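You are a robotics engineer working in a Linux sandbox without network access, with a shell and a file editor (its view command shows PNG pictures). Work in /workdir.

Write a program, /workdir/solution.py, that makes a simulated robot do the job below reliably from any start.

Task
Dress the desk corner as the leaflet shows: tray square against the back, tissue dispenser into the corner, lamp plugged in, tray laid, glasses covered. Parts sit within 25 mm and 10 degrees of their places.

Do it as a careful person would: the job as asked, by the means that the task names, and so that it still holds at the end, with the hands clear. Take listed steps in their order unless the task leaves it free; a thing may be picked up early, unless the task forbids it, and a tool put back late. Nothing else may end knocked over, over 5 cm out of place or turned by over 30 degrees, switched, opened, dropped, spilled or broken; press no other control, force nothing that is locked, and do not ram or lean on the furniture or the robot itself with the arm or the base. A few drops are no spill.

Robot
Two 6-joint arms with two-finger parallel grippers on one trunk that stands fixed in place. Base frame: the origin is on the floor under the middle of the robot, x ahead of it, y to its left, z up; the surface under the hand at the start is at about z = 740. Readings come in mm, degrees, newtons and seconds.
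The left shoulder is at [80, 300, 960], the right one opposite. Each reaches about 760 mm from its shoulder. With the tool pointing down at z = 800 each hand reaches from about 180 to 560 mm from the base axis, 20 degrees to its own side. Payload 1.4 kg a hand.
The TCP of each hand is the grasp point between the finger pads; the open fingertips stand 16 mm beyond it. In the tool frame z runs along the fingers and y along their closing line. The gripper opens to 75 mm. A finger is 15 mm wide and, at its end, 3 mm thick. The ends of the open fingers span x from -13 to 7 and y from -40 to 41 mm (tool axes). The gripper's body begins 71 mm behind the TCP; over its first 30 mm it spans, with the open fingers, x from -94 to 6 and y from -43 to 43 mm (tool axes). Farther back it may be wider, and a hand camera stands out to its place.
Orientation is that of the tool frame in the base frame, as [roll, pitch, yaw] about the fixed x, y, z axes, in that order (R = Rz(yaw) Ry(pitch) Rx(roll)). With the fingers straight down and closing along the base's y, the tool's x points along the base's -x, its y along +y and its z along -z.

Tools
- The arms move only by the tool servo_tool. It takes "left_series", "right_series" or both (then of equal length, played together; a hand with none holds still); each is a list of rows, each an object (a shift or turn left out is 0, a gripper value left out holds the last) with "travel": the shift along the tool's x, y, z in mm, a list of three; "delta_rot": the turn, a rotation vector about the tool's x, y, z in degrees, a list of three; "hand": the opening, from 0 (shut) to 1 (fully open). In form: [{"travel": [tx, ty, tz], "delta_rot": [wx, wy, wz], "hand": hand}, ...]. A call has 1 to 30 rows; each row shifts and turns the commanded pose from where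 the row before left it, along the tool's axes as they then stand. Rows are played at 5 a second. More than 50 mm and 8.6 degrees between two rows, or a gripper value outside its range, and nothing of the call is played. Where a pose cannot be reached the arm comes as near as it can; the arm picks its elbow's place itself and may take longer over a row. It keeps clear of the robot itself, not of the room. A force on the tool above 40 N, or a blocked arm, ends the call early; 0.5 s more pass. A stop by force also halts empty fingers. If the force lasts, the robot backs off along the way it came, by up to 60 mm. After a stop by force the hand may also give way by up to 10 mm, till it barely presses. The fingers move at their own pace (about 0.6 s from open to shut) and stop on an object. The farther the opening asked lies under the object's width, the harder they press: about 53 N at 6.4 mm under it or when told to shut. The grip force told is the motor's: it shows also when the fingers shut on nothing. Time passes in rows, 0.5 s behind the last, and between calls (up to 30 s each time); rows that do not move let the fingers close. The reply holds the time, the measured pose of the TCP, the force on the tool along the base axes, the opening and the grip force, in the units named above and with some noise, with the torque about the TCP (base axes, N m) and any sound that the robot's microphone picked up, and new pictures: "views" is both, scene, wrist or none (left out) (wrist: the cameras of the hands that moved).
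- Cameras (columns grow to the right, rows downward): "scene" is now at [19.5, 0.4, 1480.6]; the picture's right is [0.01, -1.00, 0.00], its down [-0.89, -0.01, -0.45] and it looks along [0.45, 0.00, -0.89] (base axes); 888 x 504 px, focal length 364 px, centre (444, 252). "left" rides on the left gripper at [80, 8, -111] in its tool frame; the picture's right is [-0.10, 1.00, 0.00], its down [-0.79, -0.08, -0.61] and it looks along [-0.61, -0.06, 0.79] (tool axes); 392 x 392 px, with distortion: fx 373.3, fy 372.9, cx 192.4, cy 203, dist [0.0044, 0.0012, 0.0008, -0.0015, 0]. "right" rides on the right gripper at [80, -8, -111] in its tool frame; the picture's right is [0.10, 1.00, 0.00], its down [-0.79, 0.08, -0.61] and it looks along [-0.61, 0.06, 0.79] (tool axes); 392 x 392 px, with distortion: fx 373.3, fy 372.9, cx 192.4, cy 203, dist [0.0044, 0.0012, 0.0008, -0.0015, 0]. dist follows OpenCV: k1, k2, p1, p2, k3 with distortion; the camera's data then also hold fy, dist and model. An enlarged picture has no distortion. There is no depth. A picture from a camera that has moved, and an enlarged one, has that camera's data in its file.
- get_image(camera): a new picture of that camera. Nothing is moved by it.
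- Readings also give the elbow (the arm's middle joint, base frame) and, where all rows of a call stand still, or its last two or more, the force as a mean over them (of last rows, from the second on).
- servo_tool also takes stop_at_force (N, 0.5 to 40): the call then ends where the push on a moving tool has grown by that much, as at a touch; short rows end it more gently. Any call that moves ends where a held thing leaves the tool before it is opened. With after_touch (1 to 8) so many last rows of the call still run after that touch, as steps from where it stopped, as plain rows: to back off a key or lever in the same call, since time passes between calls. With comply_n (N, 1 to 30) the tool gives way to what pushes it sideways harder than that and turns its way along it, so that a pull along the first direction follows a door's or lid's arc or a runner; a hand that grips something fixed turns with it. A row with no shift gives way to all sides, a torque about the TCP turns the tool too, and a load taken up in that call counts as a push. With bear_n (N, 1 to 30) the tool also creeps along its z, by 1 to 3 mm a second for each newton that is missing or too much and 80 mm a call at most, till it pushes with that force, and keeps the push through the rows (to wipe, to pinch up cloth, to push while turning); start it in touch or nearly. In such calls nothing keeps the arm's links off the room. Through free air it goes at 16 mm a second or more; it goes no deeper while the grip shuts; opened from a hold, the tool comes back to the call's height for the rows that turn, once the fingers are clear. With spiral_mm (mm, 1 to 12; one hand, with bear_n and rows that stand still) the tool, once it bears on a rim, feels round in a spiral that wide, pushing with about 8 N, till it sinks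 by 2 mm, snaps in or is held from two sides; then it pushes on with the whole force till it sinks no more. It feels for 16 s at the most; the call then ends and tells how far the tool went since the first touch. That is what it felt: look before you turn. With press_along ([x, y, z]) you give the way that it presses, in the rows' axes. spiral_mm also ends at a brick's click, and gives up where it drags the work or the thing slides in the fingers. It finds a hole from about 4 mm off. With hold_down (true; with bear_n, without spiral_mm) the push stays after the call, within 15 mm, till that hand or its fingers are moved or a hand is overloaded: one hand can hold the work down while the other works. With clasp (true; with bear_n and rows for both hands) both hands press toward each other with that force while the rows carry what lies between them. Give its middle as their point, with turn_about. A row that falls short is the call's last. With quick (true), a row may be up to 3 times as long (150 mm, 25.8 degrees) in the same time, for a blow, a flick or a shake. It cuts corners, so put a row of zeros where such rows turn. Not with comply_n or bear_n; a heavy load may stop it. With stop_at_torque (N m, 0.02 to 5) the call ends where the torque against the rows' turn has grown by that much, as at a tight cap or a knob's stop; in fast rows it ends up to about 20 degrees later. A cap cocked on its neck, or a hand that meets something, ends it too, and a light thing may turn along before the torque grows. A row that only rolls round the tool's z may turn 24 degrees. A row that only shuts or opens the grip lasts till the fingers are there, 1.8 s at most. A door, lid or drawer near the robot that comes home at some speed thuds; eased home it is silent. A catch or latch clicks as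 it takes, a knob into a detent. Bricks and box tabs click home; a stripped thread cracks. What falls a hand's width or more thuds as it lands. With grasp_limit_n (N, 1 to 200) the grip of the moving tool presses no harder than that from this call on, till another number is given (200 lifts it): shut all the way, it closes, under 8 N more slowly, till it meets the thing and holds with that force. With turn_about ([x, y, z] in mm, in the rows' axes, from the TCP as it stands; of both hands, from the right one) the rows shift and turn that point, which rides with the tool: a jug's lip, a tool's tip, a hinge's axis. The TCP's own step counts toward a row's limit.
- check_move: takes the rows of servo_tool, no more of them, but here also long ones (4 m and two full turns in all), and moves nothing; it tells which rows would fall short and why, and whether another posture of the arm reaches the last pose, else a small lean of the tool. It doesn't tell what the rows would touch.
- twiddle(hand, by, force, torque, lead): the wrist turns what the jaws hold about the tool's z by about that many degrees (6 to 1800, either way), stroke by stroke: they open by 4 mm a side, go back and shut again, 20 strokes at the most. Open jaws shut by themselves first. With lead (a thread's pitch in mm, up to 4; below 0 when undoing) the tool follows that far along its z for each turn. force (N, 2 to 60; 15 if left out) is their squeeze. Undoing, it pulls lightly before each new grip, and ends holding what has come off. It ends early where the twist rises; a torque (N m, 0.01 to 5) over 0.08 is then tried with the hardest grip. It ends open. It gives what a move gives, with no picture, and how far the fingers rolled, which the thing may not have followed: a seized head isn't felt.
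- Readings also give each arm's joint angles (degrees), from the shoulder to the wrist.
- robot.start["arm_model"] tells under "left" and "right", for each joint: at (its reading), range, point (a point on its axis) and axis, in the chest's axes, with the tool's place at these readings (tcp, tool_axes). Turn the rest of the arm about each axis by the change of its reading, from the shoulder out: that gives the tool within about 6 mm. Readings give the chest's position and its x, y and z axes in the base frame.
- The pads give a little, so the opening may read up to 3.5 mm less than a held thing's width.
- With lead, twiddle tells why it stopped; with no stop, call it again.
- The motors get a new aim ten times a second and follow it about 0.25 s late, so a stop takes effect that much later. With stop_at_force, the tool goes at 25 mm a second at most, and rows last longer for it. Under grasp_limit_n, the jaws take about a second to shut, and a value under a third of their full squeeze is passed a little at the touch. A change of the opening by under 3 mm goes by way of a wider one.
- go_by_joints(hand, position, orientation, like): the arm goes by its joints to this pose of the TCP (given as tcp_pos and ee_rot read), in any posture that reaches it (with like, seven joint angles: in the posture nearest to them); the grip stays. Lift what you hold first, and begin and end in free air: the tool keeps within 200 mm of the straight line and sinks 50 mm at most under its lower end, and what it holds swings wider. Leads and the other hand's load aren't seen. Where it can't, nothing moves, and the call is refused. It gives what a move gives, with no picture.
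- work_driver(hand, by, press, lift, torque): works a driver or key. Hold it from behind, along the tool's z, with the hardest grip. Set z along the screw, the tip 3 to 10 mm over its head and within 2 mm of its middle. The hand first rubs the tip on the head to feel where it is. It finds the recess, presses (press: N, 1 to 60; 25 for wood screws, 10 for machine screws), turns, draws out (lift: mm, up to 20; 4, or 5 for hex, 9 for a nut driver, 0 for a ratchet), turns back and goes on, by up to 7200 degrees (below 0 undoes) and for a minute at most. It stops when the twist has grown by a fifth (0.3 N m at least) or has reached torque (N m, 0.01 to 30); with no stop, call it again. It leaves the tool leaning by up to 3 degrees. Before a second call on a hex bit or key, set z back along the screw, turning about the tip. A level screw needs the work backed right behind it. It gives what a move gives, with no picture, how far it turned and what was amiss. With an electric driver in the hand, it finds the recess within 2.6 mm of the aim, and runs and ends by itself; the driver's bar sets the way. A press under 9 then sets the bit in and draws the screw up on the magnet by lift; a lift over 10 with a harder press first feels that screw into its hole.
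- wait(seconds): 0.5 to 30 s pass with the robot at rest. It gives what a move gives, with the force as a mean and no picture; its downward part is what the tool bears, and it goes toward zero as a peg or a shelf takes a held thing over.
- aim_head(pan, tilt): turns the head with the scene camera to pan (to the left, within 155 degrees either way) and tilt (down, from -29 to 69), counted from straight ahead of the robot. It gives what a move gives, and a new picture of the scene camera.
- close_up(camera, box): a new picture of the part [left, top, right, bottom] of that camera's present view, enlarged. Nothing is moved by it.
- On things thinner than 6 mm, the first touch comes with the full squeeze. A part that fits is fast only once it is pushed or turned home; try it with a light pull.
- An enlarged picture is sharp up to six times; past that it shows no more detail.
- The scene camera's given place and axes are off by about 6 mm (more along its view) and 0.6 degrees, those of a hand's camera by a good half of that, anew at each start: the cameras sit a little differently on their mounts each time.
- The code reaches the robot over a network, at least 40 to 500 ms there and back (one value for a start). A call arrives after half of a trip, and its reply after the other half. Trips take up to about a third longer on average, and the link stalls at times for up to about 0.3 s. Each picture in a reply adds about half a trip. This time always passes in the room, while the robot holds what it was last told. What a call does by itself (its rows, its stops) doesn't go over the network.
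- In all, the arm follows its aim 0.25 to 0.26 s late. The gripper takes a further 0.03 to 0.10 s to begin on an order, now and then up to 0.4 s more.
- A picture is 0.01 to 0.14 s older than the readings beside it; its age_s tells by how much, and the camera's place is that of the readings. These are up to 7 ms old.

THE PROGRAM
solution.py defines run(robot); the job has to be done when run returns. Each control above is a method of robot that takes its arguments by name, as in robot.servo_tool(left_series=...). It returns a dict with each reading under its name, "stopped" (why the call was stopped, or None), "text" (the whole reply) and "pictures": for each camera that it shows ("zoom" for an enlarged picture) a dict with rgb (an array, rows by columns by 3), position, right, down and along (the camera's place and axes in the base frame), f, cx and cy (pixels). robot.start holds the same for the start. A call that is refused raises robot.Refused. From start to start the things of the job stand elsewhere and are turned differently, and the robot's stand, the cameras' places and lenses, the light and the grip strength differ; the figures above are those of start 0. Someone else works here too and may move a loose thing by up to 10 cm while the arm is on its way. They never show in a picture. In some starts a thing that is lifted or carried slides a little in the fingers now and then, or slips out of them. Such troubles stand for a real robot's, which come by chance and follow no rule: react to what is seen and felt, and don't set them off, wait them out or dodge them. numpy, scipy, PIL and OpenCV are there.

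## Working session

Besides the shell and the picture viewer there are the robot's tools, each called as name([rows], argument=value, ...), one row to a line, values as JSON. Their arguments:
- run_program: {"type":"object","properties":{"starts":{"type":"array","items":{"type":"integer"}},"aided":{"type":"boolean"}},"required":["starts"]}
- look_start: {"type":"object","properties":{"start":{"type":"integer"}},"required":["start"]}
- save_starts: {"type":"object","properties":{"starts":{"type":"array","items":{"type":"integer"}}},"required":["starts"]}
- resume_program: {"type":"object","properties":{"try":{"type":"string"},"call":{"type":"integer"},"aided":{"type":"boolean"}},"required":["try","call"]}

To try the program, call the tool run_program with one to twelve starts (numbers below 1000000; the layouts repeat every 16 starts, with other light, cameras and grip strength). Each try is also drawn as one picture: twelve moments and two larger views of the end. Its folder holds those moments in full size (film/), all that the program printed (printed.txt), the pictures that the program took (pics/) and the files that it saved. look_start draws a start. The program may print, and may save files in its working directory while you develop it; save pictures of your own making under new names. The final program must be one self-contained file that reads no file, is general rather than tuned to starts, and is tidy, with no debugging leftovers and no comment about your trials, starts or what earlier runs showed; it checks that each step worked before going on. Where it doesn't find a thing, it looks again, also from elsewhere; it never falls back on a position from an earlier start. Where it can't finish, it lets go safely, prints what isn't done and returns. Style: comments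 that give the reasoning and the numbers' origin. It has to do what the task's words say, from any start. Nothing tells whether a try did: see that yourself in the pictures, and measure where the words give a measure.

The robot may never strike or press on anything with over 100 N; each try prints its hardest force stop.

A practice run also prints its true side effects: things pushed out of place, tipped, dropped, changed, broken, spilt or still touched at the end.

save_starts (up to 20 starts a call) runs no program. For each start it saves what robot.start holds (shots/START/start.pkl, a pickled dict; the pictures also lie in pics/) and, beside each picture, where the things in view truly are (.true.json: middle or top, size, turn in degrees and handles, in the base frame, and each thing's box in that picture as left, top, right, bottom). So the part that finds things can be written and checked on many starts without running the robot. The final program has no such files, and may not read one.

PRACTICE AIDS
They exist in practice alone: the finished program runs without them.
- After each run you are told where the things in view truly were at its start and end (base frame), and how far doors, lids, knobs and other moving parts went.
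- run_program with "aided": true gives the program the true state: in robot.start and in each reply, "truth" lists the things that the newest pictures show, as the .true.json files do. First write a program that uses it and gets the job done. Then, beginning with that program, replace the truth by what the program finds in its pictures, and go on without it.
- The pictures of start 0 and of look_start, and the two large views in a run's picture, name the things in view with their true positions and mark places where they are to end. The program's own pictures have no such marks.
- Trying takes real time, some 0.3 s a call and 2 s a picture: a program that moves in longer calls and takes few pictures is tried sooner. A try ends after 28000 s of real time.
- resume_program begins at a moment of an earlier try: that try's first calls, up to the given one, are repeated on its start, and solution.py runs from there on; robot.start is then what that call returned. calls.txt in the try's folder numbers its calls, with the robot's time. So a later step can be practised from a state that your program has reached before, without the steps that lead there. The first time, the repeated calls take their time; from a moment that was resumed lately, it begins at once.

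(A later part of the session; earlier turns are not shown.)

```bash
cd /workdir; cat src/d_kinematics.py src/e_arm.py
```

```text
# ---------------------------------------------------------------------------
# The arms' kinematics and bulk
# ---------------------------------------------------------------------------
# Joints here: shoulder yaw, shoulder, elbow, wrist pitch, wrist yaw, roll.  Link lengths and
# ranges are those of robot.start["arm_model"], with the zero where the arm points straight up.
SIDES = {"left": 1, "right": -1}
UPPER_ARM, FOREARM, WRIST, TOOL = 264.0, np.array([-60.0, 0, 245]), 73.8, np.array([44.0, 0, 166.5])
ELBOW_STRAIGHT = math.atan2(-FOREARM[0], FOREARM[2])
JOINT_LOW = np.array([-148, -88, 14, -88, -88, -118]) * DEG
JOINT_HIGH = np.array([148, 118, 175, 88, 88, 118]) * DEG


def link_frames(side, q):
    """Poses of the arm's foot, of its links and, last, of the tool."""
    q = np.moveaxis(np.asarray(q, float), -1, 0)
    frames = [shift(60, 300 * SIDES[side], 960)]
    for axis, angle, link in zip((2, 1, 1, 1, 0, 2), q,
                                 ((20, 0, 0), (0, 0, UPPER_ARM), FOREARM, (0, 0, WRIST), (0, 0, 0), TOOL)):
        frames.append(frames[-1] @ turn(axis, angle) @ shift(*link))
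    return frames


def tool_at(side, q):
    return link_frames(side, q)[-1]


def joints_for(side, T):
    """Joint angles for tool poses, and the least angle left to a limit (below 0: out of reach)."""
    wrist = apply(T, -TOOL) - (60, 300 * SIDES[side], 960)
    yaw = np.arctan2(wrist[..., 1], wrist[..., 0])
    R = turn(2, -yaw) @ T
    pitch = np.arctan2(R[..., 0, 2], R[..., 2, 2]) % (2 * math.pi)
    out = norm(wrist[..., :2]) - 20 - WRIST * np.sin(pitch)
    up = wrist[..., 2] - WRIST * np.cos(pitch)
    fore = norm(FOREARM)
    cosine = (out ** 2 + up ** 2 - UPPER_ARM ** 2 - fore ** 2) / (2 * UPPER_ARM * fore)
    bend = np.arccos(np.clip(cosine, -1, 1))
    shoulder = np.arctan2(out, up) - np.arctan2(fore * np.sin(bend), UPPER_ARM + fore * np.cos(bend))
    elbow = bend + ELBOW_STRAIGHT
    q = np.stack([yaw, shoulder, elbow, pitch - shoulder - elbow,
                  -np.arcsin(np.clip(R[..., 1, 2], -1, 1)), np.arctan2(R[..., 1, 0], R[..., 1, 1])], -1)
    # The last 16 degrees of the elbow add only 5 mm of reach, less than the readings are off.
    slack = np.minimum(np.minimum(q - JOINT_LOW, JOINT_HIGH - q).min(-1), bend - 16 * DEG)
    return q, np.where(np.abs(cosine) > 1, -1.0, slack)


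# Balls (x, y, z, radius) in the tool frame.  A finger's y counts from its pad; its wedge shape
# was measured in hand camera pictures, the gripper's body is as the robot's data give it.
FINGER_BALLS = np.array([(3, 1.5, 13, 3), (-3, 1.5, 11, 3), (-10, 1.5, 7, 3), (2, 3, 1, 4), (-14, 2, 0, 3),
                         (2, 4, -12, 4.5), (-12, 3, -12, 4), (-26, 2, -12, 3), (-1, 8, -28, 8), (-20, 5, -28, 6),
                         (-40, 3, -28, 4), (-4, 12, -48, 11), (-28, 9, -48, 10), (-55, 6, -48, 7),
                         (-8, 16, -66, 13), (-40, 12, -68, 11), (-74, 8, -68, 10)])
BODY_BALLS = np.array([(x, y, -88, 18) for x in (-78, -44, -10) for y in (-27, 0, 27)]
                      + [(-44, 0, z, 35) for z in (-120, -145, -170)]
                      + [(x, 0, -140, 12) for x in (5, 30, 55, 75)])
CAMERA_BALL = np.array([87, 8, -120, 20])
# What each arm has to avoid of the robot: its body, the head's pole and the other arm's foot.
ROBOT_PARTS = {side: [ROBOT_BODY, box(-90, 30, -50, 50, 860, 1550, 40),
                      box(-20, 140, -300 * sign - 80, -300 * sign + 80, 860, 1300, 60)] for side, sign in SIDES.items()}


def hand_balls(side, width):
    finger = FINGER_BALLS + (0, width / 2, 0, 0)
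    return np.vstack([finger, finger * (1, -1, 1, 1), BODY_BALLS, CAMERA_BALL * (1, SIDES[side], 1, 1)])


def gravity_torques(frames):
    """Torque (N m) of the links' weight about the four middle joints; masses are estimates."""
    origins = [frame[..., :3, 3] for frame in frames]
    masses = [(1.2, (origins[1] + origins[2]) / 2), (1.0, (origins[2] + origins[3]) / 2), (0.85, origins[4]),
              (0.7, origins[4] + 70 * frames[5][..., :3, 2])]
    return [sum(np.cross(point - origins[k], -9.81e-3 * mass * UP) * frames[k][..., :3, axis]
                for mass, point in masses[k - 1:]).sum(-1) for k, axis in ((1, 1), (2, 1), (3, 1), (4, 0))]


# The true hand is not where the motors say.  The gap is modelled as small shifts (axes 0 to 2) and
# turns (3 to 5) in the link frames: (frame, axis, typical size).  Sizes and SAG (degrees for each
# N m on the middle joints) come from comparing readings with hand camera poses.  The last six
# terms stand for what the others miss; they hold only near the posture in which they were seen.
ERROR_TERMS = [(0, 0, 8.5), (0, 1, 3.5), (0, 2, 2), (0, 3, 0.3 * DEG), (0, 4, 1 * DEG), (0, 5, 0.45 * DEG),
               (1, 2, 0.4), (1, 3, 0.2 * DEG), (1, 4, 0.4 * DEG), (2, 2, 0.6), (2, 4, 0.3 * DEG), (2, 5, 0.4 * DEG),
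               (3, 4, 1.8 * DEG), (4, 0, 1.2), (4, 3, 1.3 * DEG), (5, 5, 2.4 * DEG),
               *[(6, axis, 0.9) for axis in range(3)], *[(6, axis, 0.25 * DEG) for axis in range(3, 6)]]
SAG = np.array([0.053, 0.144, 0.32, 0.3]) * DEG


def error_rates(side, q):
    """The tool's twist for one typical size of each error term, and the twist from the sag."""
    frames = link_frames(side, q)
    back = inv(frames[6])
    seen_from_tool = [back @ frame for frame in frames]

    def rate(frame, axis):
        way, origin = seen_from_tool[frame][..., :3, axis % 3], seen_from_tool[frame][..., :3, 3]
        return np.concatenate([way, 0 * way] if axis < 3 else [np.cross(origin, way), way], -1)

    sag = sum(rate(frame, axis) * (give * torque)[..., None] for (frame, axis), give, torque in
              zip(((1, 4), (2, 4), (3, 4), (4, 3)), SAG, gravity_torques(frames)))
    return np.stack([0.2 * sag] + [size * rate(frame, axis) for frame, axis, size in ERROR_TERMS], -1), sag


# ---------------------------------------------------------------------------
# Moving an arm, and knowing where its hand truly is
# ---------------------------------------------------------------------------
PARKED = np.array([120, -10, 95, 80, 0, 0]) * DEG  # beside the trunk, out of the scene camera's sight
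BRISK, STEADY, GENTLE = 32.0, 16.0, 5.0  # mean mm a row; the fastest rows are half as long again


def finger_outline(width):
    """The fingers' edges as the hand camera sees them, in the tool frame."""
    def part(a, b, side, inward, count, start, end):
        a, b = [(np.array(p) + (0, width / 2, 0)) * (1, side, 1) for p in (a, b)]
        return line(a + (b - a) * start, a + (b - a) * end, inward, DARK, count)

    tip, knee, heel = (6.35, 2.6, 14.6), (6.55, 7.35, -12.6), (6.7, 24, -52.5)
    parts = []
    for side in (-1, 1):
        parts += [part(tip, knee, side, (0, -side, 0), 12, 0.1, 0.9),
                  part(knee, heel, side, (0, -side, 0), 16, 0.1, 0.6)]
        if width > 20:
            parts.append(part((-11.2, -0.4, 7.2), (-51.6, 2.5, -36.7), side, (0, side, 0), 12, 0.2, 0.9))
    return np.vstack(parts)


def finger_screens(width):
    """Hulls, in the tool frame, of what the hand hides from its own camera."""
    hulls = [Hull.around(grid((-90, 7), (-70, 70), (-66, -100)))]
    end = [(9, -1.5, 18), (9, 5, 18), (-13, -1.5, 12), (9, 10, -12), (-35, -1.5, -12), (9, -1.5, -12)]
    root = [(9, -1.5, -10), (9, 9, -10), (-34, -1.5, -10), (9, 28, -52), (9, 28, -70), (-85, 0, -70), (9, 0, -70)]
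    return hulls + [Hull.around((np.array(points) + (0, width / 2, 0)) * (1, side, 1))
                    for points in (end, root) for side in (-1, 1)]


class Arm:
    def __init__(self, robot, side):
        self.robot, self.side = robot, side
        self.parked = PARKED * (SIDES[side], 1, 1, 1, 1, 1)
        self.errors, self.covariance = np.zeros(len(ERROR_TERMS) + 1), np.eye(len(ERROR_TERMS) + 1)
        self.held, self.hold, self.grasp = None, None, None  # hold: the held thing's pose in the tool frame
        self.q, self.mount, self.given_mount = None, None, None  # mounts: the camera in the tool frame
        self.read(robot.start)
        self.aim = self.reading  # the commanded pose, from which the next rows count

    # -- where the hand is --------------------------------------------------
    def read(self, reply):
        T = shift(*reply[self.side + "_tcp_pos"])
        T[:3, :3] = Rotation.from_euler("xyz", reply[self.side + "_ee_rot"], degrees=True).as_matrix()
        self.width = reply[self.side + "_grip_width"]
        self.moved_to(T)

    def moved_to(self, reading):
        before, self.reading, self.q = self.q, reading, joints_for(self.side, reading)[0]
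        if before is not None:  # the local error terms fade over some 60 degrees of joint travel
            keep = np.r_[np.ones(len(self.errors) - 6), np.full(6, math.exp(-norm(self.q - before) / (60 * DEG)))]
            self.errors = self.errors * keep
            self.covariance = self.covariance * np.outer(keep, keep) + np.diag(1 - keep ** 2)
        if self.held:
            self.held.T = self.T @ self.hold

    def error(self, q):
        rates, sag = error_rates(self.side, q)
        return twist(rates @ self.errors + sag)

    @property
    def T(self):
        """The tool's true pose."""
        return self.reading @ self.error(self.q)

    def postures(self, T, rounds=1):
        """Joint readings that truly bring the tool to T, and the angle left to the limits."""
        q, slack = joints_for(self.side, T)
        for _ in range(rounds):
            q, slack = joints_for(self.side, T @ inv(self.error(q)))
        return q, slack

    def guess(self):
        rates = error_rates(self.side, self.q)[0]
        return Guess(self.T, np.linalg.cholesky(rates @ self.covariance @ rates.T))

    def learn(self, guess):
        """Kalman update of the error terms from a fitted guess of the present pose."""
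        gain = self.covariance @ error_rates(self.side, self.q)[0].T @ inv(guess.root).T
        self.errors = self.errors + gain @ guess.u
        self.covariance = self.covariance - gain @ (np.eye(6) - guess.covariance) @ gain.T
        if self.held:
            self.held.T = self.T @ self.hold

    def view(self):
        view = View(self.robot.get_image(camera=self.side)["pictures"][self.side])
        if self.mount is None:
            self.read(self.robot.wait(seconds=0.5))
            self.mount = self.given_mount = inv(self.reading) @ view.T
        self.moved_to(view.T @ inv(self.given_mount))  # a picture's pose stands for a fresh reading
        view.T = self.T @ self.mount
        view.screens = [hull.at(inv(self.mount)) for hull in finger_screens(self.width)]
        return view

    def calibrate_mount(self):
        """Find the camera's place on the hand from the fingers' outlines at three openings."""
        root = np.diag([2.4, 1.6, 4.6] + [0.2 * DEG] * 3)  # the mounts' scatter, in the camera's axes
        for width in (OPEN, 35, 0):
            self.grip(width)
            view = self.view()
            view.screens = []
            gap = self.width if width else -2.1  # shut pads are pressed in
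            mount, fingers = Guess(self.mount, root), Guess(np.eye(4), np.zeros(6), lambda _: finger_outline(gap))
            fit_outlines(view, mount, np.eye(4), [fingers], (18, 12, 8, 5, 3, 2.5))
            print("DEV mount", self.side, twist_of(inv(self.given_mount) @ mount.T)[:3].round(1), round(fingers.share, 2))
            if fingers.share > 0.5:
                self.mount, root = mount.T, root @ np.linalg.cholesky(mount.covariance)
        self.grip(OPEN)

    def clearance(self, q, width, solids, loaded=False):
        """For each posture, the least gap from the arm, and its load, to the solids and to the robot."""
        frames = link_frames(self.side, q)
        tool, hand = frames[6] @ self.error(q), hand_balls(self.side, width)
        links = np.concatenate([apply(frames[4], [(0, 0, 0), (0, 0, -WRIST / 2)]),
                                apply(frames[3], [(0, 0, z) for z in range(0, -250, -50)])], 1)
        centres, radii = np.concatenate([apply(tool, hand[:, :3]), links], 1), np.r_[hand[:, 3], np.full(7, 42)]
        # The fingers have to come near the desk top, the rest should not.
        above = (centres[..., 2] - radii)[:, 2 * len(FINGER_BALLS):].min(1) - DESK_Z - Tray.FLOOR
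        # The servo keeps the hand off the robot by its readings, so both poses have to be clear.
        found = [above, gaps(solids + ROBOT_PARTS[self.side], centres, radii),
                 gaps([ROBOT_BODY], apply(frames[6], hand[:, :3]), hand[:, 3]) - 2]
        if loaded and self.held:
            found.append(gaps(solids + ROBOT_PARTS[self.side], apply(tool @ self.hold, self.held.skin), 0))
        return np.min(found, axis=0)

    def hulls(self):
        """What the arm hides from the scene camera."""
        frames, hand = link_frames(self.side, self.q), hand_balls(self.side, self.width)
        around = np.vstack([np.eye(3), -np.eye(3), unit(grid(*[(-1, 1)] * 3))])
        parts = [apply(self.T, (hand[:, None, :3] + (hand[:, None, 3:] + 6) * around).reshape(-1, 3))]
        parts += [np.vstack([frames[k][:3, 3] + 60 * around, frames[k + 1][:3, 3] + 60 * around]) for k in (1, 2, 3, 4)]
        return [Hull.around(points) for points in parts]

    # -- moving -------------------------------------------------------------
    def send(self, poses, width=None, **options):
        """Play one row for each commanded pose; returns the last reply."""
        steps = twist_of(inv(np.concatenate([self.aim[None], poses[:-1]])) @ poses)
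        rows = [{"travel": step[:3].tolist(), "delta_rot": (step[3:] / DEG).tolist()} for step in steps]
        if width is not None:
            rows[0]["hand"] = float(np.clip(width / OPEN, 0, 1))
        for first in range(0, len(rows), 30):
            reply = self.robot.servo_tool(**{self.side + "_series": rows[first:first + 30]}, **options)
            self.read(reply)
            # A row that falls short also ends the call, but only the text says so.
            if reply["stopped"] or "out of reach" in reply["text"]:
                self.aim = self.reading
                if options.get("stop_at_force") and "as much as was asked" in reply["text"]:
                    return reply
                raise Trouble(f"the {self.side} arm stopped: {reply['stopped'] or 'out of reach'}")
        self.aim = poses[-1]
        return reply

    def grip(self, width, force=200):
        self.send(np.array([self.aim] * (1 if force == 200 else 4)), width, grasp_limit_n=force)

    def lag(self):
        """How far each joint stays behind its command through friction (measured in small steps)."""
        shoulder = abs(gravity_torques(link_frames(self.side, self.q))[0])
        return np.array([0.17, 0.17 + 0.03 * shoulder, 0.17, 0.13, 0.2, 0.15]) * DEG

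    def follow(self, pieces, pace, width=None, **options):
        """Move along pieces of closely spaced postures, easing in and out of each."""
        rows = []
        for q in pieces:
            poses = tool_at(self.side, q)
            steps = twist_of(inv(poses[:-1]) @ poses[1:])
            # A row may shift 50 mm and turn 8.6 degrees, so a degree counts as 7 mm.
            way = np.r_[0, np.cumsum(np.maximum(norm(steps[:, :3]), 7 * norm(steps[:, 3:]) / DEG) + 1e-6)]
            t = np.linspace(0, 1, math.ceil(way[-1] / pace) + 2)[1:]
            t = t - 0.3 * np.sin(2 * math.pi * t) / (2 * math.pi) * (1 if pace == BRISK else 2)
            rows += list(np.stack([np.interp(t * way[-1], way, angles) for angles in q.T], 1))
        lag, last, commands = self.lag(), self.q, []
        lead = np.clip(joints_for(self.side, self.aim)[0] - self.q, -lag, lag)
        for q in rows:  # each joint is led by its lag in the way that it goes
            lead, last = np.clip(lead + 4 * (q - last), -lag, lag), q
            commands.append(q + lead)
        return self.send(tool_at(self.side, np.array(commands + commands[-1:])), width, **options)

    def line(self, T):
        """Postures along the straight way from here to the true pose T."""
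        q, slack = self.postures(between(self.T, T, 12), 2)
        if slack[1:].min() < -6 * DEG or np.abs(np.diff(q, axis=0)).max() > 30 * DEG:
            raise Trouble(f"the {self.side} arm can't go straight there")
        return q

    def reach(self, T, pace=STEADY, width=None, **options):
        return self.follow([self.line(T)], pace, width, **options)

    def settle(self, T, tolerance=1.0, tries=3):
        """Nudge the joints till the tool is within tolerance of the true pose T."""
        for _ in range(tries):
            if norm(self.T[:3, 3] - T[:3, 3]) < tolerance:
                break
            wanted, command = self.postures(T, 2)[0], joints_for(self.side, self.aim)[0]
            way = np.sign(wanted - self.q)
            led = wanted + way * np.clip(way * (command - self.q), self.lag() * 0.8, 1.5 * DEG)
            command = np.where(np.abs(wanted - self.q) > 0.04 * DEG, led, command)
            self.send(tool_at(self.side, np.array([command] * 2)))

    def reset_aim(self, q):
        """Command a posture in absolute terms, which rids the rows' origin of any drift."""
        T = tool_at(self.side, q)
        angles = Rotation.from_matrix(T[:3, :3]).as_euler("xyz", degrees=True)
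        self.read(self.robot.go_by_joints(hand=self.side, position=T[:3, 3].tolist(), orientation=angles.tolist()))
        self.aim = T
```

```bash
cd /workdir; cat src/f_desk.py src/g_plan.py
```

```text
# ---------------------------------------------------------------------------
# What is known of the desk
# ---------------------------------------------------------------------------
class Sighting:
    """A thing's outline fitted to a picture near a trial pose, and how far the picture bears it out."""

    def __init__(self, view, thing, guess):
        self.T, self.guess = guess.T, guess
        poses = facing(view, thing, self.T[None])
        samples = thing.samples[view.sees(apply(poses[0], thing.samples[:, :3]), guess.hulls)]
        weight = np.abs(samples[:, 4]).sum()
        self.visible = weight / np.abs(thing.samples[:, 4]).sum()
        self.colour = colour_scores(view, samples, poses)[0] / max(weight, 0.1)
        self.merit = (self.colour + guess.share) * math.sqrt(self.visible)
        self.in_sight = self.visible > 0.3 and guess.seen >= 15
        # True sightings reach 0.7 or more in both measures; look-alikes fail in at least one.
        self.holds = self.in_sight and min(self.colour, guess.share) > 0.45 and self.colour + guess.share > 1.25
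        # From low down the colour samples miss, but an outline that stays put tells enough.
        self.stays = self.holds or guess.seen >= 12 and guess.share > 0.7


def facing(view, thing, poses):
    """The poses, turned toward the eye if the thing is round."""
    if thing.period:
        return poses
    eye = apply(inv(poses), view.eye)
    return poses @ turn(2, np.arctan2(eye[:, 1], eye[:, 0]))


class Desk:
    def __init__(self, robot):
        self.robot = robot
        self.corner, self.leaflet, self.tray, self.dispenser = Corner(), Leaflet(), Tray(), Dispenser()
        self.lamp, self.remote = Lamp(), Remote()
        self.bottles, self.tumblers, self.covers = [Bottle(), Bottle()], [Tumbler(), Tumbler()], [Cover(), Cover()]
        # The most distinct things are sought first, so that they can't be taken for the others.
        self.loose = [self.tray, self.dispenser, *self.bottles, self.lamp, *self.covers, self.remote, *self.tumblers]
        self.plain, self.given_scene_pose, self.scene_pose, self.wood = None, None, None, {}

    def known(self, *without):
        return [t for t in [self.corner, self.leaflet] + self.loose if t.T is not None and t not in without]

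    def solids(self, *without):
        return [solid for thing in self.known(*without) for solid in thing.solids_at(thing.T)]

    def hulls(self, *without):
        return [ROBOT_BODY.hull] + [hull for thing in self.known(*without) for hull in thing.hulls()]

    def places(self, step, margin=0):
        """Points all over the desk top; before the corner is found, all over the arms' range."""
        if self.corner.T is None:
            return grid(np.arange(250, 850, step), np.arange(-450, 550, step), [DESK_Z])
        x0, x1, y0, y1 = np.array(DESK_AREA) + (margin, -margin, margin, -margin)
        return apply(self.corner.T, grid(np.arange(x0, x1, step), np.arange(y0, y1, step), [0]))

    def floor(self, places):
        """The height at which something stands at these places: on the tray or on the desk."""
        if self.tray.T is None:
            return np.full(len(places), DESK_Z)
        return DESK_Z + Tray.FLOOR * (Tray.bulk.at(self.tray.T).distance(places * (1, 1, 0) + (DESK_Z + 9) * UP) < 0)

    def find_wood(self, view, camera):
        """Take the wood's colour from the warmer half of the bare desk; if little shows, from before."""
        points = self.places(12, 20)
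        points = points[view.sees(points, self.hulls()) & (self.floor(points) == DESK_Z)]
        if len(points) > 30 or camera not in self.wood:
            shades = sample(view.shade, view.project(points)) if len(points) > 30 else view.shade.reshape(-1, 3)
            self.wood[camera] = np.median(shades[shades[:, 1] >= np.median(shades[:, 1])], axis=0)
        view.wood = self.wood[camera]

    def sighting(self, view, thing, T, doubt):
        """Fit the thing's outline, starting from T, which may be off by doubt."""
        guess = thing.guess(T, doubt, self.hulls(thing))
        reach = np.clip(1.5 * doubt * view.f / norm(T[:3, 3] - view.eye), 4, 20)
        fit_outlines(view, Guess(view.T, np.zeros(6)), np.eye(4), [guess], (reach, 0.7 * reach, 0.4 * reach + 2, 3, 2.5))
        return Sighting(view, thing, guess)

    def search(self, view, thing):
        """Look for the thing all over the picture; returns the best sighting that holds, if any."""
        places = self.places(thing.step)
        if thing is not self.tray:
            places[:, 2] = self.floor(places)
        point, colour = thing.anchor
        near = cv2.dilate(view.colour(colour), np.ones((3, 3)))
        places = places[sample(near, view.project(places + point[2] * UP), cv2.BORDER_CONSTANT) > 0]
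        places = places[view.sees(places + point[2] * UP, self.hulls(thing))]
        places = places[gaps(self.solids(thing), places[:, None] + 12 * UP, 0) > 8]
        trials = [facing(view, thing, standing(*places.T, yaw) @ shift(-point[0], -point[1])) for yaw in thing.yaws]
        scores = np.array([colour_scores(view, thing.samples, poses) for poses in trials])
        which, scores, found = scores.argmax(0), scores.max(0) / np.abs(thing.samples[:, 4]).sum(), []
        while len(scores) and scores.max() > 0.1 and len(found) < 4 * len(thing.variants):
            k = scores.argmax()
            found += [self.sighting(view, thing, trials[which[k]][k] @ turn(2, variant), 2 * thing.step)
                      for variant in thing.variants]
            scores[norm(places - places[k]) < 5 * thing.step] = -1
        found += [self.sighting(view, thing, home, 6) for home in thing.homes
                  if not any(norm(home[:3, 3] - other.T[:3, 3]) < 30 for other in self.known(thing, self.tray))]
        self.candidates = found  # DEV
        return max((s for s in found if s.holds), key=lambda s: s.merit, default=None)

    def scene_view(self):
        """The scene camera's picture at twice its size, put together from four close-ups."""
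        plain = self.plain = self.plain or self.robot.get_image(camera="scene")["pictures"]["scene"]
        height, width = plain["rgb"].shape[:2]
        whole = dict(plain, rgb=np.zeros((2 * height, 2 * width, 3), np.uint8),
                     f=2 * plain["f"], cx=2 * plain["cx"], cy=2 * plain["cy"])
        for left, top in grid((0, width // 2), (0, height // 2)).tolist():
            part = self.robot.close_up(camera="scene", box=[left, top, left + width // 2, top + height // 2])
            part = part["pictures"]["zoom"]
            scale = whole["f"] / part["f"]
            to_whole = np.array([[scale, 0, whole["cx"] - 0.5 - scale * (part["cx"] - 0.5)],
                                 [0, scale, whole["cy"] - 0.5 - scale * (part["cy"] - 0.5)]])
            cv2.warpAffine(part["rgb"], to_whole, (2 * width, 2 * height), whole["rgb"], cv2.INTER_NEAREST,
                           cv2.BORDER_TRANSPARENT)
        view = View(whole)
        if self.scene_pose is not None:
            view.T = self.scene_pose
        self.find_wood(view, "scene")
        return view

    def calibrate_scene(self, view):
        """Fit the scene camera's pose to the robot's own front edge and to everything known."""
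        def front_edge(_):
            sides = [line((135, y, 860), (160, y, 860), (0, -y, 0), DARK, 6) for y in (-430, 430)]
            front = [line((162, -430, 860), (162, 430, 860), (-1, 0, 0), kind, 40) for kind in (DARK, COOL)]
            return np.vstack(sides + front)

        things = [thing for thing in self.known() if thing is not self.leaflet]
        camera = Guess(self.given_scene_pose, [5, 5, 7] + [0.6 * DEG] * 3)
        camera.u = np.linalg.solve(camera.root, twist_of(inv(camera.base) @ view.T))
        guesses = [thing.guess(thing.T, 15, self.hulls(thing)) for thing in things]
        fit_outlines(view, camera, np.eye(4), guesses + [Guess(np.eye(4), [0.5, 0.5, 0.5, 0, 0, 0], front_edge)],
                     (20, 14, 10, 6, 4, 3, 2.5) if len(things) == 1 else (4, 3, 2.5))
        self.scene_pose = view.T
        for thing, guess in zip(things, guesses):
            thing.T = guess.T

    def update(self, view, doubt):
        """Check each thing where it is believed to be, then search for those that are missing."""
        for thing in self.known(self.corner):
            sighting = self.sighting(view, thing, thing.T, max(thing.doubt, 3))
            if sighting.holds:
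                thing.T, thing.doubt = sighting.T, doubt
            elif sighting.visible > 0.6:
                thing.T = None
        self.seek_missing(view, doubt)

    def seek_missing(self, view, doubt):
        for thing in [self.leaflet] + self.loose:
            if thing.T is None:
                sighting = self.search(view, thing)
                if sighting:
                    thing.T, thing.doubt = sighting.T, doubt

    def survey(self):
        """Look over the desk with the scene camera; the arms must be out of its sight."""
        view = self.scene_view()
        if self.scene_pose is None:
            self.given_scene_pose = view.T
            sighting = self.search(view, self.corner)
            if sighting is None:
                raise Trouble("the socket is not in sight")
            self.corner.T = sighting.T
            self.calibrate_scene(view)
            self.find_wood(view, "scene")
            self.seek_missing(view, 1.0)
            self.calibrate_scene(view)
        self.update(view, 1.0)
        return view

    def glance(self, arm):
        """Look with the hand camera, which corrects the hand's pose and the things in sight.

        Returns the view and a sighting for each thing that should show in it.
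        """
        view = arm.view()
        self.find_wood(view, arm.side)
        sightings = {arm.held: self.look_at_load(view, arm)} if arm.held else {}

        def fresh(things):
            return [thing.guess(thing.T, max(thing.doubt, 0.5), self.hulls(thing)) for thing in things]

        things = self.known(arm.held, self.leaflet)
        parts = [guess.edges_in(view) for guess in fresh(things)]
        things, E = [thing for thing, part in zip(things, parts) if len(part) > 5], np.vstack(parts)
        if not things:
            return view, sightings
        # How far off the edges may show, as an angle: from the hand's turns and from its shifts.
        root = arm.guess().root
        spread = norm(root[3:]).max() + norm(root[:3]).max() / np.median(norm(E[:, :3] - view.eye))
        reach = np.clip(2 * spread * view.f, 6, 16)
        starts = [view.T] + (rough_aims(view, E, min(2 * spread, 8 * DEG), 3) if spread > 1.3 * DEG else [])
        fits = []
        for start in starts:
            hand, guesses = arm.guess(), fresh(things)
            hand.u = np.linalg.solve(hand.root, twist_of(inv(hand.base) @ start @ inv(arm.mount)))
            agreed = fit_outlines(view, hand, arm.mount, guesses, (reach, 0.8 * reach, 0.5 * reach + 1, 4, 3, 2.5))
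            fits.append((agreed - hand.u @ hand.u, hand, guesses))
        _, hand, guesses = max(fits, key=lambda fit: fit[0])
        view.T = hand.T @ arm.mount
        self.last_hand = hand  # DEV
        if hand.share > 0.45 and hand.seen > 20:
            arm.learn(hand)
        for thing, guess in zip(things, guesses):
            sightings[thing] = Sighting(view, thing, guess)
            if sightings[thing].stays and thing is not self.corner:
                thing.T, thing.doubt = guess.T, 1.0
        return view, sightings

    def look_at_load(self, view, arm):
        """See how the held thing lies in the fingers."""
        thing, tool = arm.held, arm.T
        pinch = inv(thing.T) @ standing(*apply(tool, PINCH), heading_of(tool))
        axes = pinch[:3, :3]
        rates = np.block([[axes, np.cross(pinch[:3, 3], axes.T).T], [np.zeros((3, 3)), axes]])
        guess = Guess(thing.T, rates * thing.play, thing.outline, self.hulls(thing))
        fit_outlines(view, Guess(view.T, np.zeros(6)), np.eye(4), [guess], (24, 16, 11, 7, 4, 3, 2.5))
        if guess.share > 0.5:
            arm.hold, thing.T = inv(tool) @ guess.T, guess.T
        return Sighting(view, thing, guess)


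# ---------------------------------------------------------------------------
# Planning
# ---------------------------------------------------------------------------
LIFT = 35.0  # a load is raised this far straight up, which clears the tray's rim


def polar(side, T):
    """A pose as the arm finds it natural: azimuth, radius, height, and the hand's turn, lean and cant."""
    x, y, z = T[:3, 3] - (60, 300 * SIDES[side], 0)
    azimuth, cant = math.atan2(y, x), math.asin(T[2, 1])
    ahead, _, up = (turn(0, -cant) @ turn(2, -heading_of(T)) @ T)[:3, 2]
    return np.array([azimuth, math.hypot(x, y), z, wrap(heading_of(T) - azimuth), math.atan2(ahead, -up), cant])


def from_polar(side, c):
    azimuth, radius, z, turned, lean, cant = np.moveaxis(c, -1, 0)
    return hand_pose(60 + radius * np.cos(azimuth), 300 * SIDES[side] + radius * np.sin(azimuth), z,
                     azimuth + turned, lean, cant)


def shortfall(value, wanted, scale):
    """A cost that grows with the square of what a value lacks."""
    return (np.maximum(wanted - value, 0) / scale) ** 2


def plan_route(arm, goal, solids):
    """Postures along a smooth arch from here to the goal: clear of everything, yet no higher than needed."""
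    ends = np.array([polar(arm.side, arm.T), polar(arm.side, goal)])
    t, k = np.linspace(0, 1, 41), np.arange(8)
    bezier = np.array([math.comb(7, i) for i in k]) * t[:, None] ** k * (1 - t[:, None]) ** (7 - k)
    q, slack = arm.postures(from_polar(arm.side, ends))
    gap = arm.clearance(q, arm.width, solids, True)
    if slack[1] < -2 * DEG or gap[1] < 0:
        raise Trouble(f"the {arm.side} arm can't get there")
    # Near its ends a route may be as tight as they are.
    least_gap = np.minimum(14, np.minimum(gap[0] + 80 * t, gap[1] + 80 * (1 - t)) - 2)
    least_slack = min(slack.min() - 0.5 * DEG, 2 * DEG)

    def judge(controls):
        curves = bezier @ controls
        q, slack = arm.postures(from_polar(arm.side, curves))
        gap = arm.clearance(q.reshape(-1, 6), arm.width, solids, True).reshape(slack.shape)
        steps = np.abs(np.diff(q, axis=1)).max(-1)
        faults = (np.maximum(least_gap - gap, 0).sum(1) + np.maximum(least_slack - slack, 0).sum(1) / DEG
                  + np.maximum(steps - 25 * DEG, 0).sum(1) / DEG)
        cost = shortfall(gap, 30, 5).mean(1) + shortfall(slack, 8 * DEG, 3 * DEG).mean(1) + steps.sum(1)
        if arm.held:  # a load is best kept low and upright
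            cost += curves[..., 2].mean(1) / 25 + np.abs(curves[..., 4:] - ends[1, 4:]).sum(2).mean(1) / (8 * DEG)
        return cost + 100 * (faults > 0) + faults, faults

    controls = []
    for rise, back, lean in np.vstack([grid((0, 45, 100, 190), (-40, 0, 70, 150), [0]), grid((100, 190), (0, 70), [0.3])]):
        inner = ends + (0, -back, 0, 0, lean, 0)
        inner[:, 2] = ends[:, 2].max() + rise
        controls.append([ends[0], *np.repeat(inner, 3, 0), ends[1]])
    controls, random = np.array(controls), np.random.default_rng(0)
    for attempt in range(60):  # the best arches are bent at random till one is clear, and with a load a bit longer
        cost, faults = judge(controls)
        order = cost.argsort()
        if faults[order[0]] == 0 and attempt >= (6 if arm.held else 0):
            return arm.postures(from_polar(arm.side, bezier @ controls[order[0]]), 2)[0]
        controls = controls[order[np.arange(24) % 3]]
        bends = np.cumsum(random.normal(size=(21, 6, 6)), 1) * random.random((21, 1, 1)) * (0.12, 35, 35, 0.15, 0.1, 0)
        bends[::2] = bends[::2, ::-1]
        controls[3:, 1:-1] += bends
        controls[:, :, 2] = np.maximum(controls[:, :, 2], ends[:, 2].min())
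    raise Trouble(f"no clear way for the {arm.side} arm")


def plan_approach(arm, T, point, solids):
    """A pose from which the open hand can go straight to T, and in which its camera shows the point."""
    behind = unit(np.cross(UP, T[:3, 1]))  # the way lies between the fingers, so they stay astride the thing
    slant, length = grid(np.arange(-20, 71, 10) * DEG, (45, 70, 100)).T[..., None]
    offsets = length * (np.cos(slant) * np.cross(T[:3, 1], behind) + np.sin(slant) * behind)
    poses = shift(*np.moveaxis(offsets[:, None] * np.array([0.25, 0.5, 0.75, 1])[:, None], -1, 0)) @ T
    q, slack = arm.postures(poses)
    gap = arm.clearance(q.reshape(-1, 6), arm.width, solids).reshape(slack.shape)
    _, down, ahead = apply(inv(poses[:, -1] @ arm.mount), point).T
    cost = (shortfall(gap, 25, 6).max(1) + shortfall(slack, 6 * DEG, 2 * DEG).max(1) + shortfall(offsets[:, 2], 80, 25)
            + shortfall(np.arctan2(down, ahead), -13 * DEG, 4 * DEG))  # the picture ends 28 degrees above its middle
    return poses[cost.argmin(), -1]


def grasp_costs(arm, thing, grasps, places, solids, step=15 * DEG):
    """What each grasp costs at each place, infinite if it can't be done, and the turn of a round thing for it."""
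    turns = np.arange(0, 2 * math.pi, step) if thing.period == 0 else np.zeros(1)
    poses = (places[:, None] @ turn(2, turns))[:, :, None] @ np.array([grasp.T for grasp in grasps])
    in_reach, costs = joints_for(arm.side, poses)[1] > -17 * DEG, np.full(poses.shape[:3], np.inf)
    openings = np.array([max(grasp.opening, grasp.size) for grasp in grasps])
    for opening in np.unique(openings):
        chosen = in_reach & (openings == opening)
        if chosen.any():
            q, slack = arm.postures(poses[chosen])
            if thing.lifted:
                slack = np.minimum(slack, joints_for(arm.side, shift(0, 0, LIFT) @ tool_at(arm.side, q))[1])
            gap = arm.clearance(q, opening, solids)
            cost = shortfall(gap, 22, 7) + shortfall(slack, 14 * DEG, 6 * DEG) + 0.3 * q[:, 5] ** 2
            costs[chosen] = np.where((gap > 3) & (slack > 2 * DEG), cost, np.inf)
    return costs.min(1) + [grasp.penalty for grasp in grasps], turns[costs.argmin(1)]


def stopovers(desk, thing, keep_out):
    """Poses in which the thing can stand free and in the scene camera's sight, and a cost for each."""
    places = desk.places(45, 55)
    places = places[(places[:, 0] > 230) & (norm((places - thing.T[:3, 3])[:, :2]) < 600)]
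    places[:, 2] = desk.floor(places)
    yaws = np.arange(0, thing.period or 0.1, 30 * DEG) + yaw_of(thing.T)
    poses = standing(*places.T[..., None], yaws).reshape(-1, 4, 4)
    skins = apply(poses, thing.skin)
    gap = gaps(desk.solids(thing) + keep_out, skins, 0)
    hidden = np.any([hull.hides(desk.scene_pose[:3, 3], skins[:, ::4].reshape(-1, 3)) for hull in desk.hulls(thing)], 0)
    free = (gap > 18) & (hidden.reshape(len(poses), -1).mean(1) < 0.15)
    for home in thing.homes:  # nothing is to come to its place before its turn
        free &= norm((poses - home)[:, :2, 3]) > 45
    cost = shortfall(gap, FAR, 15) + norm((poses - thing.T)[:, :2, 3]) / 300 + (poses[:, 2, 3] > DESK_Z)
    return poses[free], cost[free]


class Move:
    """One arm takes a thing with a grasp and sets it down; the turns are those of a round thing."""

    def __init__(self, cost, arm, thing, grasp, take_turn, place, final):
        self.cost, self.arm, self.thing, self.grasp = cost, arm, thing, grasp
        self.take_turn, self.place, self.final = take_turn, place, final


def plan_move(desk, arms, thing, goals, keep_out=()):
    """The first move of the cheapest way to a goal, or aside if there are no goals; None if there is no way.

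    Where no grasp suits both ends, the thing is set down on the way and taken anew, by either hand.
    """
    hop, solids, ends, moves = 5.0, desk.solids(thing), {}, []  # hop: the cost of setting it down once more
    for arm in arms:
        costs, turns = ends[arm] = grasp_costs(arm, thing, thing.grasps, np.array([thing.T] + goals), solids)
        if goals:
            costs[1:, [not grasp.final for grasp in thing.grasps]] = np.inf
            k, g = np.unravel_index((costs[0] + costs[1:]).argmin(), costs[1:].shape)
            moves.append(Move(costs[0, g] + costs[k + 1, g], arm, thing, thing.grasps[g], turns[0, g],
                              goals[k] @ turn(2, turns[k + 1, g]), True))
    if min([move.cost for move in moves], default=np.inf) > hop + 2:
        places, extra = stopovers(desk, thing, list(keep_out))
        tables = {}
        for arm in arms:
            costs = ends[arm][0]
            rankings = [costs[0], costs[1:].min(0, initial=np.inf), [grasp.penalty for grasp in thing.grasps]]
            useful = np.unique([np.argsort(ranking)[:5] for ranking in rankings])
            tables[arm] = useful, *grasp_costs(arm, thing, [thing.grasps[g] for g in useful], places, solids, 30 * DEG)
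        onward = np.zeros(len(places))  # what it costs to get on from each stopover, by one move or by two
        if goals:
            once = np.min([(costs + ends[arm][0][1:, useful].min(0)).min(1)
                           for arm, (useful, costs, _) in tables.items()], 0) + hop
            twice = np.min([(costs + (costs + (extra + once)[:, None]).min(0)).min(1)
                            for _, costs, _ in tables.values()], 0) + hop
            onward = np.minimum(once, twice)
        for arm, (useful, costs, turns) in tables.items():
            total = ends[arm][0][0, useful] + costs + (extra + onward)[:, None]
            k, g = np.unravel_index(total.argmin(), total.shape)
            moves.append(Move(total[k, g], arm, thing, thing.grasps[useful[g]], ends[arm][1][0, useful[g]],
                              places[k] @ turn(2, turns[k, g]), False))
    return min((move for move in moves if move.cost < np.inf), key=lambda move: move.cost, default=None)


def plan_slide(desk):
    """Poses along which the tray can slide home, turning close by the back board, and what is in its way."""
    tray, corner = desk.tray, desk.corner.T
    start = inv(corner) @ tray.T
    (x, y), yaw = start[:2, 3], yaw_of(start)
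    rim = rounded(133.5, 164, 24, 9, ANY, 15)[:, :3]
    beside = [t for t in desk.known(tray, desk.corner) if desk.floor(t.T[None, :3, 3])[0] == DESK_Z and t.T[2, 3] < 760]
    t, ways = np.linspace(0, 1, 31), []
    for turned in [a for a in (wrap(-yaw, math.pi) + k * math.pi for k in (-1, 0, 1)) if abs(a) < 115 * DEG]:
        for swerve in (0, -20, 20, -45, 45, -75, 75):
            yaws = yaw + turned * np.clip((t - 0.1) / 0.7, 0, 1)
            ys = np.interp(t, (0, 0.1, 0.35, 0.6, 0.85), (y, y, y / 2 + swerve, y / 2 + swerve, 0))
            # It keeps 15 mm from the board while it turns, as it slews a little in the grip.
            limit = -apply(turn(2, yaws), rim)[..., 0].max(1) - np.interp(t, (0, 0.1, 0.85, 1), (0, 15, 15, 0))
            xs = np.minimum(np.interp(t, (0.1, 0.85), (x, -133.5)), limit)
            xs[0] = x
            poses = corner @ standing(xs, ys, 0, yaws)
            rims = apply(poses, rim)
            found = {thing: gaps(thing.solids_at(thing.T), rims, 0) for thing in beside}
            blockers = [thing for thing, gap in found.items() if gap.min() < min(10, gap[0] - 2)]
            cost = (10 * len(blockers) + sum(shortfall(gap.min(), 25, 10) for thing, gap in found.items()
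                                             if thing not in blockers)
                    + 3 * (desk.dispenser in blockers) + abs(swerve) / 30 + abs(turned))
            ways.append((cost, poses, blockers))
    return min(ways, key=lambda way: way[0])[1:]
```

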